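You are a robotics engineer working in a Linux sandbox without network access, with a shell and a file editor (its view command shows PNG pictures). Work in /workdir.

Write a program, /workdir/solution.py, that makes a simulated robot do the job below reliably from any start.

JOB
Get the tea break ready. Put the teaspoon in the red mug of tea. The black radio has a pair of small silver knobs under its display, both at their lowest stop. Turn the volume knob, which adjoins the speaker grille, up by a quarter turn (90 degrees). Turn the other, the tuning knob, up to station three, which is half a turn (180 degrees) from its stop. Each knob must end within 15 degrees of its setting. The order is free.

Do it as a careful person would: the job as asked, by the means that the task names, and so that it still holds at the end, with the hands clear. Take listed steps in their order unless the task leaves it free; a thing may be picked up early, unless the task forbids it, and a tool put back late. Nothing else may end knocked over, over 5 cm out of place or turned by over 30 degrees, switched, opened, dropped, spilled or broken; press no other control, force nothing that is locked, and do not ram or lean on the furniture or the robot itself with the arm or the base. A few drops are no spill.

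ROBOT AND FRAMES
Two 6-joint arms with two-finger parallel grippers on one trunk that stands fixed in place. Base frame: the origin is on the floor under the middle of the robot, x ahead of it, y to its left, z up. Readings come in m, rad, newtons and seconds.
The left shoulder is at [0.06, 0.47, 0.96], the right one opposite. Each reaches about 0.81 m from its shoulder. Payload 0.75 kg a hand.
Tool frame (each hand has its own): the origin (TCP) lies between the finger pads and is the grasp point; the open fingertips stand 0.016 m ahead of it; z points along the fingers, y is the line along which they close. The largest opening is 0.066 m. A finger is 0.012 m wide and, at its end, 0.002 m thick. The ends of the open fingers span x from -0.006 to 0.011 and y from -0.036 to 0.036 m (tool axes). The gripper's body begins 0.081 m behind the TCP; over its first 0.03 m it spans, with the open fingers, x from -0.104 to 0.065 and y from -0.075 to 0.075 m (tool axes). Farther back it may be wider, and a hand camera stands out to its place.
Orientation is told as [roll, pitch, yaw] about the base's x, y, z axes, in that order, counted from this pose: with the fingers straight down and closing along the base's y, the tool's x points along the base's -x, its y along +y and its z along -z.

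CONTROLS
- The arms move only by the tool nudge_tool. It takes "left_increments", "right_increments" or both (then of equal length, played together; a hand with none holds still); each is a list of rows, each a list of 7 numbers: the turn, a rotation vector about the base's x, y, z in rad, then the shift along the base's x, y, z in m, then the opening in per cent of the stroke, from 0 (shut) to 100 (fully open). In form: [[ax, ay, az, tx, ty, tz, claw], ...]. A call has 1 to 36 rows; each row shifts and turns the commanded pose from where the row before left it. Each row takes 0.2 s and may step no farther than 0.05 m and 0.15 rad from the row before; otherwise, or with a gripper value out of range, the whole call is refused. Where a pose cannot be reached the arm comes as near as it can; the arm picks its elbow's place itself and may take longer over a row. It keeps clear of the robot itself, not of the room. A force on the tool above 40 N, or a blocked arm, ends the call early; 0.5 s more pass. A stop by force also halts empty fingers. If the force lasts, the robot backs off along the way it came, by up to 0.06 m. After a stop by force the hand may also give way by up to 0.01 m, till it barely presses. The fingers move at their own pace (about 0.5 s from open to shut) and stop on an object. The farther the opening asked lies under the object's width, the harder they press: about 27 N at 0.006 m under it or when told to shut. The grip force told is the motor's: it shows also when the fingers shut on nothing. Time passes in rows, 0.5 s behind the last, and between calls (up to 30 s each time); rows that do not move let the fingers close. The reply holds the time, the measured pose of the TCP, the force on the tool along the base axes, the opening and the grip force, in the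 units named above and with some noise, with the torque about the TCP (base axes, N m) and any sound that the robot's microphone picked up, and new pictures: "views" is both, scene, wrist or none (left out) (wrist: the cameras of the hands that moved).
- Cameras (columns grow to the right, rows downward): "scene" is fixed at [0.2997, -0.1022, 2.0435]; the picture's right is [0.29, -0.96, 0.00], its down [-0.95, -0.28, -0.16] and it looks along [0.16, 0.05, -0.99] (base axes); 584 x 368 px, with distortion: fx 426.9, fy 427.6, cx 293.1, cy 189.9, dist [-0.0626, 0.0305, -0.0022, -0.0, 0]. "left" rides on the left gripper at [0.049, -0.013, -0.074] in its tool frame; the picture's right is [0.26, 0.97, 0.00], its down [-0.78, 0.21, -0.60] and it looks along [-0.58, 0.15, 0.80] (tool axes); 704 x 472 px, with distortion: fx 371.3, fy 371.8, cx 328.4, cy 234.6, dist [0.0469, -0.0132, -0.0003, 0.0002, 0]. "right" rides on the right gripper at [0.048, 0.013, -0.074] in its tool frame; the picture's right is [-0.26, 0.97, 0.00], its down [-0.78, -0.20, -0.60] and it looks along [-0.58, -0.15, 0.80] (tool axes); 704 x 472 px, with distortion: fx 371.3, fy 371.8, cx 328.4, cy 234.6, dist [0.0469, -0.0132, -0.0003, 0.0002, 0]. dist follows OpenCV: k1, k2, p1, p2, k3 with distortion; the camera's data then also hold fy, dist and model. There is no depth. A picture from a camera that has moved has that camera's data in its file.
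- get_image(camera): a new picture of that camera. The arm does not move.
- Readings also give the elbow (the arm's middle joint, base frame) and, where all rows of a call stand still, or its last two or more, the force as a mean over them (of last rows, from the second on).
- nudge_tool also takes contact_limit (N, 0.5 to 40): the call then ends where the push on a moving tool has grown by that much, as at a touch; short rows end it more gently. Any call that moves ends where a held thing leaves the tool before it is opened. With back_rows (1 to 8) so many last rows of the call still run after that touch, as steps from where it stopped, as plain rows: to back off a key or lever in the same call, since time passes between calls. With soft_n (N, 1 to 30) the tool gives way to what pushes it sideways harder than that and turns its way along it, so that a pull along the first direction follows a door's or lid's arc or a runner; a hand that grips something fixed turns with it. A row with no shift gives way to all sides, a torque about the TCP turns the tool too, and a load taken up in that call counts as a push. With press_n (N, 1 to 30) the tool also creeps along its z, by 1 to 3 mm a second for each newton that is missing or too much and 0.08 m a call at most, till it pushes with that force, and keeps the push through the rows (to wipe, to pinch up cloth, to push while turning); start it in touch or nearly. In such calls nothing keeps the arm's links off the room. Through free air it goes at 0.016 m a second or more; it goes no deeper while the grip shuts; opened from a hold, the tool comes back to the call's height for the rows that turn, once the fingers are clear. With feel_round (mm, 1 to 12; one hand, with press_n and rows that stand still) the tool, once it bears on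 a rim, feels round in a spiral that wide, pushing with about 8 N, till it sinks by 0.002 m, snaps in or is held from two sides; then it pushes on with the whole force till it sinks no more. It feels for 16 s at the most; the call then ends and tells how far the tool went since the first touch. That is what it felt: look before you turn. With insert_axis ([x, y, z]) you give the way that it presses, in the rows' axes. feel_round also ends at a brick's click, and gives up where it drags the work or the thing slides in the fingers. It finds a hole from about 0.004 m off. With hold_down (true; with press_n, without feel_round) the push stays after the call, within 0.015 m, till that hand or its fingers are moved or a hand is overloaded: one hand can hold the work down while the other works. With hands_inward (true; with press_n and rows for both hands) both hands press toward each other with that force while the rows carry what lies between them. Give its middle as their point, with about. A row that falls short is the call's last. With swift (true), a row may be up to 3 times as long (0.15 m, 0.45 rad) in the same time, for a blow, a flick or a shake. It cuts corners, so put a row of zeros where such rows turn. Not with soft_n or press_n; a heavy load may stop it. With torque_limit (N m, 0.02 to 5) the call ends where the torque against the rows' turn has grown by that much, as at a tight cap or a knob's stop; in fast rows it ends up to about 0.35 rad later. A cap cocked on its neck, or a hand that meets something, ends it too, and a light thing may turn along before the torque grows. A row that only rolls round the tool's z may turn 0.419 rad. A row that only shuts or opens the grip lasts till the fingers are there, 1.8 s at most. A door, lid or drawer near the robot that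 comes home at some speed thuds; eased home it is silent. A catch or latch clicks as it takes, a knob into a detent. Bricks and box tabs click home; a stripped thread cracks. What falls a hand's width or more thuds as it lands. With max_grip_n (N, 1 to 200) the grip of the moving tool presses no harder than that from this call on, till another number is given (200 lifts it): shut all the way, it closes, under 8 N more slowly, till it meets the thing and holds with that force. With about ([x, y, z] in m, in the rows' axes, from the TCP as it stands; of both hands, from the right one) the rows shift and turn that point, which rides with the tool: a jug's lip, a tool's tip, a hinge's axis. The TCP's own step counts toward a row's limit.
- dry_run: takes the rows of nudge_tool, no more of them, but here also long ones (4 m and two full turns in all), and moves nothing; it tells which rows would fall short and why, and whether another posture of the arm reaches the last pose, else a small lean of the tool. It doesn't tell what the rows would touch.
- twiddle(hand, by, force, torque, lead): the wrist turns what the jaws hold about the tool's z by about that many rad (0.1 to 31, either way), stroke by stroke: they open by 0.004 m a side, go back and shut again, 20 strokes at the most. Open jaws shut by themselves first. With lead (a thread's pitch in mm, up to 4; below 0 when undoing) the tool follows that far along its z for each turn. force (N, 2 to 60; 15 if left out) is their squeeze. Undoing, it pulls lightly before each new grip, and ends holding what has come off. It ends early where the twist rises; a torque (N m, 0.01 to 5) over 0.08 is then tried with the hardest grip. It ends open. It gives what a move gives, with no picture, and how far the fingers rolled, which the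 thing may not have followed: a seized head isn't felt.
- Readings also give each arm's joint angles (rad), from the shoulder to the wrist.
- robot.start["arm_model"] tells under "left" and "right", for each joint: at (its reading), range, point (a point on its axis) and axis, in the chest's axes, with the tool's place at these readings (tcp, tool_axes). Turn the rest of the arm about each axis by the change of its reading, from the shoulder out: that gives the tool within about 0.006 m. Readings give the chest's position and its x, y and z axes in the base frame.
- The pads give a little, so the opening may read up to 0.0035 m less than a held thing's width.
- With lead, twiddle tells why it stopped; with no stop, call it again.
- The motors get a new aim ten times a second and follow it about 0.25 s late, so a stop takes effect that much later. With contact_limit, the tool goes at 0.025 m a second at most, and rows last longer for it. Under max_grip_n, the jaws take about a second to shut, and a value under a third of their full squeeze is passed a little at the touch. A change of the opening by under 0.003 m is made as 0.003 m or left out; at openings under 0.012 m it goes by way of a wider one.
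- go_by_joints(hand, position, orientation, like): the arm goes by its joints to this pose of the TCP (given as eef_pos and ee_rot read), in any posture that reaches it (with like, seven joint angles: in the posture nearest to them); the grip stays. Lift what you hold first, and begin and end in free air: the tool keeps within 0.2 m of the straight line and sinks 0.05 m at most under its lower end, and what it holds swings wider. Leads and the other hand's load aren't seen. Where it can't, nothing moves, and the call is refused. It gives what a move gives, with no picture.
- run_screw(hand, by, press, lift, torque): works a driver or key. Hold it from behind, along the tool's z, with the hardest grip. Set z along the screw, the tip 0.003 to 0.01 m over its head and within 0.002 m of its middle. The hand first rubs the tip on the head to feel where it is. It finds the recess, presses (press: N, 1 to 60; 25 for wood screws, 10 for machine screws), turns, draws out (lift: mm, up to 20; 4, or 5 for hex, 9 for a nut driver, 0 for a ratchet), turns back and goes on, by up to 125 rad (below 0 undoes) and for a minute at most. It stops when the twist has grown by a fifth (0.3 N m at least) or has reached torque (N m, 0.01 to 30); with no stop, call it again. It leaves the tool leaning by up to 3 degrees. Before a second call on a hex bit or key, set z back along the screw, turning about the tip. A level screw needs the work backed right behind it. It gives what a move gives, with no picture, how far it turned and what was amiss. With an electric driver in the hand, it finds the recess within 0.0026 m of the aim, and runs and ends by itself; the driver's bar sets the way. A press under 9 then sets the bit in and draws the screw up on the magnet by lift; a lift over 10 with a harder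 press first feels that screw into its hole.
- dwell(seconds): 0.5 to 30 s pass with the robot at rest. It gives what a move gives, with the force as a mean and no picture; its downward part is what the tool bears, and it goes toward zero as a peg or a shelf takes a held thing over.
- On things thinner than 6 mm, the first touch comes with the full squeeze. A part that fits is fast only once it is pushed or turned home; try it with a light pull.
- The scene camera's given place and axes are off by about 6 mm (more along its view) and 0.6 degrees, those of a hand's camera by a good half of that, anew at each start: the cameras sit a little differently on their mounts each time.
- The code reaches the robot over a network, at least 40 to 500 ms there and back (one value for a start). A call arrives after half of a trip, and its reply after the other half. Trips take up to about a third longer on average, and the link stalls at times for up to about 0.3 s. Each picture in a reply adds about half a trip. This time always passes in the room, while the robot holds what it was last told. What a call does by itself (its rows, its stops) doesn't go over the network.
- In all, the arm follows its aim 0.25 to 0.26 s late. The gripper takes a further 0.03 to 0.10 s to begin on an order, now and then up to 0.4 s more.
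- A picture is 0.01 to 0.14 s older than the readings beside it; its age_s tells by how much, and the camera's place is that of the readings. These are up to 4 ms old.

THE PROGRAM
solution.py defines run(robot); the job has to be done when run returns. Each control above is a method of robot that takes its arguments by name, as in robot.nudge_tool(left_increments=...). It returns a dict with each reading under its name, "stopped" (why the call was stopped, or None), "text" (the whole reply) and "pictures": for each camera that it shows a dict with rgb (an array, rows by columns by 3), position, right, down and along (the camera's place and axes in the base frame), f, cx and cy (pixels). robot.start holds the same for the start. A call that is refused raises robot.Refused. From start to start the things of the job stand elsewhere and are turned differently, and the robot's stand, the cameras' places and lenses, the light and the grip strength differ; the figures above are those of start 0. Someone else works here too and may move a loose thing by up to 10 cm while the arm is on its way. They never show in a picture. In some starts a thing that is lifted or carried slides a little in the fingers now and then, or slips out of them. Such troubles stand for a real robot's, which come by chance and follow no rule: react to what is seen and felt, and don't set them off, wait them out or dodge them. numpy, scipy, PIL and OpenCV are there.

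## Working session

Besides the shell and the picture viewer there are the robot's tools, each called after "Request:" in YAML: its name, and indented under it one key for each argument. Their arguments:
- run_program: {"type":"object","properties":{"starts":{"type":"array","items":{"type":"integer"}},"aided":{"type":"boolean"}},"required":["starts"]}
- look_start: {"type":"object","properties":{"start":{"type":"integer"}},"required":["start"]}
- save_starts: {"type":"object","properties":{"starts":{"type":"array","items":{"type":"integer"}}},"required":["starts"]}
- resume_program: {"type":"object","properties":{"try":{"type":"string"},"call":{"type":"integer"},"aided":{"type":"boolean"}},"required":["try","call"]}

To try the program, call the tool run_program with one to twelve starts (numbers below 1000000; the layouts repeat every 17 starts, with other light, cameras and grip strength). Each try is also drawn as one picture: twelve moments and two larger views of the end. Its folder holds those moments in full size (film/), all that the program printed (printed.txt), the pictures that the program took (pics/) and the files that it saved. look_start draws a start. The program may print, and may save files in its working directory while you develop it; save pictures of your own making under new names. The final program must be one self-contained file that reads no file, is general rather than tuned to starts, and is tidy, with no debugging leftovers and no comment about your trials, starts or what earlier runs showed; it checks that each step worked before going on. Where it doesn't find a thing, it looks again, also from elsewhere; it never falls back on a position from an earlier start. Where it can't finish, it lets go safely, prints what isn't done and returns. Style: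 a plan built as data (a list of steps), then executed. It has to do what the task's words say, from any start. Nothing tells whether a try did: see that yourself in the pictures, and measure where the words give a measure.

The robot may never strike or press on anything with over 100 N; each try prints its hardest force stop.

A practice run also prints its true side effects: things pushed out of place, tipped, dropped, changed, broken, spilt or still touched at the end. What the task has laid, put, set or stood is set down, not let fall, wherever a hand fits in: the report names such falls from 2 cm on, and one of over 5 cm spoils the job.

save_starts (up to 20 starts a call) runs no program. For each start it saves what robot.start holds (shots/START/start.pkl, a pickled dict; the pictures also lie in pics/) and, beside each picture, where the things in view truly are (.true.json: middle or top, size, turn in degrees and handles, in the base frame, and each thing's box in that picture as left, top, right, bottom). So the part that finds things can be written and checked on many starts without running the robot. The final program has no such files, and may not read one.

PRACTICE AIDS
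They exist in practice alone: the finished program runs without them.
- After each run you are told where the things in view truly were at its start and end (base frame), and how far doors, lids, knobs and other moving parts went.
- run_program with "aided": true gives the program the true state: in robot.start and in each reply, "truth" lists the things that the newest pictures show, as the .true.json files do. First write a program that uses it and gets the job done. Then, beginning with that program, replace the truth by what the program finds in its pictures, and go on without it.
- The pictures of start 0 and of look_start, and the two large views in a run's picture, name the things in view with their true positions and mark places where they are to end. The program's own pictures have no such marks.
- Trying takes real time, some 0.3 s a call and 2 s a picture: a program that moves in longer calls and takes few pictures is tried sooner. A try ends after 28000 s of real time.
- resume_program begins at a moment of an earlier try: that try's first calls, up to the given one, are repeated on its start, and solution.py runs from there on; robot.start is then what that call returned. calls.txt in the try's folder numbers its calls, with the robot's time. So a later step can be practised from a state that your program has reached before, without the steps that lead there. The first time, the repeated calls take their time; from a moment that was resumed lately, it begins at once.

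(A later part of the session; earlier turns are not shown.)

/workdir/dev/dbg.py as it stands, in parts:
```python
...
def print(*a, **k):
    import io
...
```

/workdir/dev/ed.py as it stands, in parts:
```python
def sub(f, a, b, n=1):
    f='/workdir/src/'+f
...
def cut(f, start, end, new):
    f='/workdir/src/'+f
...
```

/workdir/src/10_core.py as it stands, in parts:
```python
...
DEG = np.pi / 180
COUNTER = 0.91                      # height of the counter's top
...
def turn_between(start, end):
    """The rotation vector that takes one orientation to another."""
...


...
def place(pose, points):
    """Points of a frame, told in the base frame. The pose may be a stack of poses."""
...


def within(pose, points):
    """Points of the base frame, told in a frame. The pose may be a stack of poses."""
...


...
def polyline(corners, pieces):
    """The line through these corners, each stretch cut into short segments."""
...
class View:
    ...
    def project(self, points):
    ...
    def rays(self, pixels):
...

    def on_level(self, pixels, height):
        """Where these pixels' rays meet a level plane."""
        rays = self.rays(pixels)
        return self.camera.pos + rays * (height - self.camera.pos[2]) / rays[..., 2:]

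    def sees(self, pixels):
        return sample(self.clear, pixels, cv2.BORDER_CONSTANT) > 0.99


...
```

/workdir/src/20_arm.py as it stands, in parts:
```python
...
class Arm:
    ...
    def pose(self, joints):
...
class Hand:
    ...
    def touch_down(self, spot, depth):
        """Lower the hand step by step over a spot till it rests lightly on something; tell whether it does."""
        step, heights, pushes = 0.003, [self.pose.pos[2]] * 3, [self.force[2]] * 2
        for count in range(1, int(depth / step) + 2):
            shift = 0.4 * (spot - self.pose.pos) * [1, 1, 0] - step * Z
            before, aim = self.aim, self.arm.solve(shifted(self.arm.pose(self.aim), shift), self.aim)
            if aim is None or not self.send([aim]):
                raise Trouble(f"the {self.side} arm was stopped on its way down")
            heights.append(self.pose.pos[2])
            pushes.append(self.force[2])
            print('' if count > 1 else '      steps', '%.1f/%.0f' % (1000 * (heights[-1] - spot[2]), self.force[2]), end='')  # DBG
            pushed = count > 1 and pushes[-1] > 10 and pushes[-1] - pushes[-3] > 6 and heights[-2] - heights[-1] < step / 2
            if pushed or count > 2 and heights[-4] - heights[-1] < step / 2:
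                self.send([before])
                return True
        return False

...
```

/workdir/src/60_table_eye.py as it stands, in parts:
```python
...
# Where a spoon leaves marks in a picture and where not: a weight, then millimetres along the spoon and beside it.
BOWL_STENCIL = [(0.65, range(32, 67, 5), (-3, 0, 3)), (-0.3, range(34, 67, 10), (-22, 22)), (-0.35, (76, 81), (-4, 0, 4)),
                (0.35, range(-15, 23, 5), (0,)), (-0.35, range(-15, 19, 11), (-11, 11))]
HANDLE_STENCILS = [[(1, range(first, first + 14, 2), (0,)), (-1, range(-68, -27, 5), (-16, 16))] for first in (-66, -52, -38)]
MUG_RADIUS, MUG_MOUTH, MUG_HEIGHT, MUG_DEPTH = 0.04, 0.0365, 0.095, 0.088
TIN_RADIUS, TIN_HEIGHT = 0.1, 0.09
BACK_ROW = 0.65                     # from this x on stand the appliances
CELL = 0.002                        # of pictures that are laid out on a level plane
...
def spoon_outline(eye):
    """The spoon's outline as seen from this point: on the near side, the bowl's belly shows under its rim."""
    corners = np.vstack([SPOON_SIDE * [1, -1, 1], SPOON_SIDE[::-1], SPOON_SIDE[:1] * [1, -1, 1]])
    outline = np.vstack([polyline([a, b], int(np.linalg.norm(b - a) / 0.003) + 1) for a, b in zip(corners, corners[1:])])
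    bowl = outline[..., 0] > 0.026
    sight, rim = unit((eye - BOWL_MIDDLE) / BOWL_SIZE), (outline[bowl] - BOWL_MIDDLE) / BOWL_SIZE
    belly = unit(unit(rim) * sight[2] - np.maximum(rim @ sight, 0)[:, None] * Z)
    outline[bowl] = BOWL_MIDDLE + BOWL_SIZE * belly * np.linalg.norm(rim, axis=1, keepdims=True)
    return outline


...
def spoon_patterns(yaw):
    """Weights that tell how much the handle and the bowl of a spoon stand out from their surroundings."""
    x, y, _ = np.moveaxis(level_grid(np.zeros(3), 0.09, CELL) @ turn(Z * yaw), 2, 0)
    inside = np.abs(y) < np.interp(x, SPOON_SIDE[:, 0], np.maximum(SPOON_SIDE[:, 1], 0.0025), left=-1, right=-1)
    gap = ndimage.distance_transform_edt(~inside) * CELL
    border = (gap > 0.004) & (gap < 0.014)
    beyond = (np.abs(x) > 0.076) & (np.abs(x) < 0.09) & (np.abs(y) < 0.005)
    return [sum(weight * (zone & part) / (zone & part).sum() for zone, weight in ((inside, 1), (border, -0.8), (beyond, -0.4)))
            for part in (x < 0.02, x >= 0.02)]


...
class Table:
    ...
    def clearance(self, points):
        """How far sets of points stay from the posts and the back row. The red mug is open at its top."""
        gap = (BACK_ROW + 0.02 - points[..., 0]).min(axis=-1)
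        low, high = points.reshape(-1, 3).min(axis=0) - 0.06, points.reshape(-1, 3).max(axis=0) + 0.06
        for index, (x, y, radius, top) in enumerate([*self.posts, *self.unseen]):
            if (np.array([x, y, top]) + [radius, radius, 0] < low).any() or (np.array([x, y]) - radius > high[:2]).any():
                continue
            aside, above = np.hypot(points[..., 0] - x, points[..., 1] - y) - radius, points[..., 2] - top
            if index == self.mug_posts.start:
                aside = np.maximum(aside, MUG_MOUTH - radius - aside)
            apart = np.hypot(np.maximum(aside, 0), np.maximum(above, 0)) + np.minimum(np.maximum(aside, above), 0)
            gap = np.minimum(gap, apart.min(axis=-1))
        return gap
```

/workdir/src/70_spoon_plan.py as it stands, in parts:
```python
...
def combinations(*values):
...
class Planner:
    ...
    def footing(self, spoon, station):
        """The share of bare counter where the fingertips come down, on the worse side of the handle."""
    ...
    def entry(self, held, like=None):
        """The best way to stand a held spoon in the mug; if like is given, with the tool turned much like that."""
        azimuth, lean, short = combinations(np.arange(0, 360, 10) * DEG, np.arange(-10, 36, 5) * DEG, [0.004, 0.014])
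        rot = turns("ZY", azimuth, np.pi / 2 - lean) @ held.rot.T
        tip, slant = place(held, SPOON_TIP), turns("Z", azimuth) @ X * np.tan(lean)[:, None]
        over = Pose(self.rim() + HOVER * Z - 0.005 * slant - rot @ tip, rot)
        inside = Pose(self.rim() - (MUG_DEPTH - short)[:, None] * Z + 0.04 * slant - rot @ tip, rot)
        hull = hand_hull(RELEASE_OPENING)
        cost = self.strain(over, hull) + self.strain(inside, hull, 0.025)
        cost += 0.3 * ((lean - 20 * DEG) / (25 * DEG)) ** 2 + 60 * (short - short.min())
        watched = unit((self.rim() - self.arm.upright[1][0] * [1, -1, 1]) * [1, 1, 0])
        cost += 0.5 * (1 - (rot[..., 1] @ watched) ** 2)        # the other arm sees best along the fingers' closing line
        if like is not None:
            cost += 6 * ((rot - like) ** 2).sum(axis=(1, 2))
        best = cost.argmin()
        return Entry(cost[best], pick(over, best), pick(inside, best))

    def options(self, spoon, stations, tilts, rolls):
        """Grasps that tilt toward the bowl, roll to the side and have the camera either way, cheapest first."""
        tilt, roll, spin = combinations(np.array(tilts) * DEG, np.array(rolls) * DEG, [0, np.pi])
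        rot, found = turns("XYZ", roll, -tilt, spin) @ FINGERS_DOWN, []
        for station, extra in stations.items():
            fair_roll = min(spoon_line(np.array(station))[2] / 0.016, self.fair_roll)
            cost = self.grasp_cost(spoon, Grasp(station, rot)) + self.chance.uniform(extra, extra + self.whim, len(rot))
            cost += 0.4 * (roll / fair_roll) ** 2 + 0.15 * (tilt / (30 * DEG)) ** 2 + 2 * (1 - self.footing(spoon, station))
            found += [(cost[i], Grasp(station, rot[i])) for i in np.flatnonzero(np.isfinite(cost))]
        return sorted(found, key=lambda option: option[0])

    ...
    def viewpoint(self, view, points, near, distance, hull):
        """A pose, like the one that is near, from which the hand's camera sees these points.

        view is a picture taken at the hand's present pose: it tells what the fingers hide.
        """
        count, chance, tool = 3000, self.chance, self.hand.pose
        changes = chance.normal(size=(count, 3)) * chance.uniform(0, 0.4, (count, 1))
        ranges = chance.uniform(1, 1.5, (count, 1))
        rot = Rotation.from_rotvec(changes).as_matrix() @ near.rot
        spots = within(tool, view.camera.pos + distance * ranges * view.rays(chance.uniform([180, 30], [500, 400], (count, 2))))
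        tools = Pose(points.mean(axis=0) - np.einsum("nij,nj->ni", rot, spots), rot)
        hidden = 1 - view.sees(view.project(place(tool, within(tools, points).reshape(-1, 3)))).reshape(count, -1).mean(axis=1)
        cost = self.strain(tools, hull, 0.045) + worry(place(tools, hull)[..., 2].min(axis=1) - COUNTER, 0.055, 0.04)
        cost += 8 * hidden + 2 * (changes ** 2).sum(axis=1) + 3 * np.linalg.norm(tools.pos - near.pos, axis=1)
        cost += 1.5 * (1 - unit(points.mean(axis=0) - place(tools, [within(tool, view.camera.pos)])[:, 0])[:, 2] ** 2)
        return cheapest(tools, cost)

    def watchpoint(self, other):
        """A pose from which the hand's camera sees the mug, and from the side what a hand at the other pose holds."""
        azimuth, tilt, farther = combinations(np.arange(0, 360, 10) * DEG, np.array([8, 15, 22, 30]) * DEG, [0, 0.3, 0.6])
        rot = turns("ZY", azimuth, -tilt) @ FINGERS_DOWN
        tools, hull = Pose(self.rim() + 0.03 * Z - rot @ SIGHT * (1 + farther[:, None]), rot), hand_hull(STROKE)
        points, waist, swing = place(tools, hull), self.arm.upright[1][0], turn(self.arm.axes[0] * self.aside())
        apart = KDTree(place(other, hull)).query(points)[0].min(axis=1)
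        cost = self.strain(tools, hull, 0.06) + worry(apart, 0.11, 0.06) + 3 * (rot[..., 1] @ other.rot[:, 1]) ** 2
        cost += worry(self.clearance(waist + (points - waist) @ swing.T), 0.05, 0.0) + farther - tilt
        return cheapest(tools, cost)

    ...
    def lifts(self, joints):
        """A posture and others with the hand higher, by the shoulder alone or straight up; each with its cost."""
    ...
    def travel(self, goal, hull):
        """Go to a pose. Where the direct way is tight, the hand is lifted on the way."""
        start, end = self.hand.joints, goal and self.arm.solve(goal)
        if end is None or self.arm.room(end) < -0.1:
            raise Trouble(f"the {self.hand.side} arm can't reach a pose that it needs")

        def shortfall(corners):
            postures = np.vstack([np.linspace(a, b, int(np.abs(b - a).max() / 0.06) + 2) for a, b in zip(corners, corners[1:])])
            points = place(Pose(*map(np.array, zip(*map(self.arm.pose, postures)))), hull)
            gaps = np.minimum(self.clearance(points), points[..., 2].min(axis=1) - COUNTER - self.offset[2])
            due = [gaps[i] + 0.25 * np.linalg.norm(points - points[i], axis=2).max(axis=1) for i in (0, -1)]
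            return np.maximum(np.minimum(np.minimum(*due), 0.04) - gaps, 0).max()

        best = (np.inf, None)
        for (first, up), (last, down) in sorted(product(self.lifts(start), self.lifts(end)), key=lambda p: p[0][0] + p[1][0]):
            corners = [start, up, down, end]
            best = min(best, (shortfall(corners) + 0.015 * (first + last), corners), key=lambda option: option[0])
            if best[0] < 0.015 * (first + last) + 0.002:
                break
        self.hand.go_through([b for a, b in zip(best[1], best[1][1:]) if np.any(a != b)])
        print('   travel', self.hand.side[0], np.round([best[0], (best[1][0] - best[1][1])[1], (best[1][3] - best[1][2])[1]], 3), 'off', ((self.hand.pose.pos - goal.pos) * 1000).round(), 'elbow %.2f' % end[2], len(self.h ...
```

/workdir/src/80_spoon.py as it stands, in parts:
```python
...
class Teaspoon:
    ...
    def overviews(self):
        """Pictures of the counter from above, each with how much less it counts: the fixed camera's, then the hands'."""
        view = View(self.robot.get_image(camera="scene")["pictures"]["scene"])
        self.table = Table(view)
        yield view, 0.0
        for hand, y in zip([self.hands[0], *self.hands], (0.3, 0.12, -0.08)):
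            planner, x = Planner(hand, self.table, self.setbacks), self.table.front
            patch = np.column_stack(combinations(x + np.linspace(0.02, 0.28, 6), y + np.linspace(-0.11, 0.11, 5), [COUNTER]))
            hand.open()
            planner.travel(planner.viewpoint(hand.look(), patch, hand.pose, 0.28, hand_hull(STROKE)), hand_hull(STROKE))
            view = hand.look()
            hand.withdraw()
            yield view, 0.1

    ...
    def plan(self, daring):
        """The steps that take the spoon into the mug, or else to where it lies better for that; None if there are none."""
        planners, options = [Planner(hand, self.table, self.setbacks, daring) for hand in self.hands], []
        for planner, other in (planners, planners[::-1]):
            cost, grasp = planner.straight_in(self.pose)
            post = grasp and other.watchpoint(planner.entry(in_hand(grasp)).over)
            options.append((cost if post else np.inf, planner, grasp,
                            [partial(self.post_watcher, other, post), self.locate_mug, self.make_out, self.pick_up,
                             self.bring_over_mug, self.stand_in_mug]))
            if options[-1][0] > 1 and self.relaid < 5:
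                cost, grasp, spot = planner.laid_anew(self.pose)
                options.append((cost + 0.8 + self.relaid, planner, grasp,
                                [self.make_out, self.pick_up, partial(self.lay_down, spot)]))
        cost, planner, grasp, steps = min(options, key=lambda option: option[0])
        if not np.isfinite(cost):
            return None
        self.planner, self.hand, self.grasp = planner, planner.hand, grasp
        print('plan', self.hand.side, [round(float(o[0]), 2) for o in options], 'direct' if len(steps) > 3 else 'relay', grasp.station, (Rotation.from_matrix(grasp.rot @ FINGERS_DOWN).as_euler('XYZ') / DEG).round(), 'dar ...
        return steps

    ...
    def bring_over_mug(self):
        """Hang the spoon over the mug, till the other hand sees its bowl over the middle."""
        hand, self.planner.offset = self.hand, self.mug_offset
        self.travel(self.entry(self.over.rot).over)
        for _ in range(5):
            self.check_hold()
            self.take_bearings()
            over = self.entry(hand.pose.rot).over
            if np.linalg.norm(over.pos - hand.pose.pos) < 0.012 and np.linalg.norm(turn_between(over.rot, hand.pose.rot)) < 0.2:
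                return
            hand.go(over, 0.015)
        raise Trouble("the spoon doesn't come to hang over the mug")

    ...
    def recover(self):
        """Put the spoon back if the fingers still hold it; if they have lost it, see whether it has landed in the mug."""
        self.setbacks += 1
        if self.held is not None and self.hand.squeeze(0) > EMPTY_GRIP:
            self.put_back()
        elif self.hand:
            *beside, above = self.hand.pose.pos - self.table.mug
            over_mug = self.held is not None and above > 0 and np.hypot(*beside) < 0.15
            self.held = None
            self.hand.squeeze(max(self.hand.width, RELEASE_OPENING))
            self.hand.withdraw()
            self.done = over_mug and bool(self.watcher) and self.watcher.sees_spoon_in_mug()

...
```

```bash
cd /workdir/dev && cp ../solution.py /tmp/before.py && grep -ln on_level *.py; python3 - <<'E'
from ed import *
cut('10_core.py','    def on_level(self','    def sees(self','')
sub('20_arm.py','''            pushed = count > 1 and pushes[-1] > 10 and pushes[-1] - pushes[-3] > 6 and heights[-2] - heights[-1] < step / 2
''','''            slowed = heights[-2] - heights[-1] < step / 2
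            pushed = slowed and count > 1 and pushes[-1] > 10 and pushes[-1] - pushes[-3] > 6
''')
sub('60_table_eye.py','''BOWL_STENCIL = [(0.65, range(32, 67, 5), (-3, 0, 3)), (-0.3, range(34, 67, 10), (-22, 22)), (-0.35, (76, 81), (-4, 0, 4)),
                (0.35, range(-15, 23, 5), (0,)), (-0.35, range(-15, 19, 11), (-11, 11))]
HANDLE_STENCILS = [[(1, range(first, first + 14, 2), (0,)), (-1, range(-68, -27, 5), (-16, 16))] for first in (-66, -52, -38)]
''','''BOWL_STENCIL = [(0.65, range(32, 67, 5), (-3, 0, 3)), (-0.3, range(34, 67, 10), (-22, 22)),
                (-0.35, (76, 81), (-4, 0, 4)),
                (0.35, range(-15, 23, 5), (0,)), (-0.35, range(-15, 19, 11), (-11, 11))]
HANDLE_STENCILS = [[(1, range(first, first + 14, 2), (0,)), (-1, range(-68, -27, 5), (-16, 16))]
                   for first in (-66, -52, -38)]
''')
sub('60_table_eye.py','''    outline = np.vstack([polyline([a, b], int(np.linalg.norm(b - a) / 0.003) + 1) for a, b in zip(corners, corners[1:])])
''','''    outline = np.vstack([polyline([a, b], int(np.linalg.norm(b - a) / 0.003) + 1)
                         for a, b in zip(corners, corners[1:])])
''')
sub('60_table_eye.py','''    return [sum(weight * (zone & part) / (zone & part).sum() for zone, weight in ((inside, 1), (border, -0.8), (beyond, -0.4)))
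''','''    zones = ((inside, 1), (border, -0.8), (beyond, -0.4))
    return [sum(weight * (zone & part) / (zone & part).sum() for zone, weight in zones)
''')
sub('60_table_eye.py','''            if (np.array([x, y, top]) + [radius, radius, 0] < low).any() or (np.array([x, y]) - radius > high[:2]).any():
''','''            if ([x + radius, y + radius, top] < low).any() or ([x - radius, y - radius] > high[:2]).any():
''')
sub('70_spoon_plan.py','''        cost += 0.5 * (1 - (rot[..., 1] @ watched) ** 2)        # the other arm sees best along the fingers' closing line
''','''        cost += 0.5 * (1 - (rot[..., 1] @ watched) ** 2)    # the other arm sees best along the fingers' closing line
''')
sub('70_spoon_plan.py','''            cost += 0.4 * (roll / fair_roll) ** 2 + 0.15 * (tilt / (30 * DEG)) ** 2 + 2 * (1 - self.footing(spoon, station))
''','''            cost += 0.4 * (roll / fair_roll) ** 2 + 0.15 * (tilt / (30 * DEG)) ** 2
            cost += 2 * (1 - self.footing(spoon, station))
''')
sub('70_spoon_plan.py','''        spots = within(tool, view.camera.pos + distance * ranges * view.rays(chance.uniform([180, 30], [500, 400], (count, 2))))
''','''        rays = view.rays(chance.uniform([180, 30], [500, 400], (count, 2)))
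        spots = within(tool, view.camera.pos + distance * ranges * rays)
''')
sub('70_spoon_plan.py','''        hidden = 1 - view.sees(view.project(place(tool, within(tools, points).reshape(-1, 3)))).reshape(count, -1).mean(axis=1)
''','''        pixels = view.project(place(tool, within(tools, points).reshape(-1, 3)))
        hidden = 1 - view.sees(pixels).reshape(count, -1).mean(axis=1)
''')
sub('70_spoon_plan.py','''        azimuth, tilt, farther = combinations(np.arange(0, 360, 10) * DEG, np.array([8, 15, 22, 30]) * DEG, [0, 0.3, 0.6])
''','''        azimuth, tilt, farther = combinations(np.arange(0, 360, 10) * DEG, np.radians([8, 15, 22, 30]), [0, 0.3, 0.6])
''')
sub('70_spoon_plan.py','''            postures = np.vstack([np.linspace(a, b, int(np.abs(b - a).max() / 0.06) + 2) for a, b in zip(corners, corners[1:])])
''','''            postures = np.vstack([np.linspace(a, b, int(np.abs(b - a).max() / 0.06) + 2)
                                  for a, b in zip(corners, corners[1:])])
''')
sub('70_spoon_plan.py','''        for (first, up), (last, down) in sorted(product(self.lifts(start), self.lifts(end)), key=lambda p: p[0][0] + p[1][0]):
''','''        ways = sorted(product(self.lifts(start), self.lifts(end)), key=lambda way: way[0][0] + way[1][0])
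        for (first, up), (last, down) in ways:
''')
sub('80_spoon.py','''        """Pictures of the counter from above, each with how much less it counts: the fixed camera's, then the hands'."""
''','''        """Pictures from above, each with how much less it counts: the fixed camera's, then the hands'."""
''')
sub('80_spoon.py','''            patch = np.column_stack(combinations(x + np.linspace(0.02, 0.28, 6), y + np.linspace(-0.11, 0.11, 5), [COUNTER]))
''','''            patch = np.column_stack(combinations(x + np.linspace(0.02, 0.28, 6), y + np.linspace(-0.11, 0.11, 5),
                                                 [COUNTER]))
''')
sub('80_spoon.py','''        """The steps that take the spoon into the mug, or else to where it lies better for that; None if there are none."""
''','''        """The steps that take the spoon into the mug, or else to where it lies better for that; or None."""
''')
sub('80_spoon.py','''            if np.linalg.norm(over.pos - hand.pose.pos) < 0.012 and np.linalg.norm(turn_between(over.rot, hand.pose.rot)) < 0.2:
''','''            turned = np.linalg.norm(turn_between(over.rot, hand.pose.rot))
            if np.linalg.norm(over.pos - hand.pose.pos) < 0.012 and turned < 0.2:
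''')
sub('80_spoon.py','''        """Put the spoon back if the fingers still hold it; if they have lost it, see whether it has landed in the mug."""
''','''        """Put the spoon back if the fingers still hold it; if they have lost it, see whether it lies in the mug."""
''')
E
python3 build.py final; cd ..; awk 'length>120' solution.py | wc -l; diff /tmp/before.py solution.py | grep -c '^[<>]'; python3 - <<'E'
import numpy as np
low=np.array([1.,2,3]); print(([0.5,3,4]<low).any(), ([0.5,3]>low[:2]).any())
import importlib.util
s=importlib.util.spec_from_file_location('s','/workdir/solution.py'); m=importlib.util.module_from_spec(s); s.loader.exec_module(m); print('ok')
E
rm -rf /workdir/__pycache__; cp solution.py dev/final_v1.py
```

```text
sol.py
0
53
True True
ok
```

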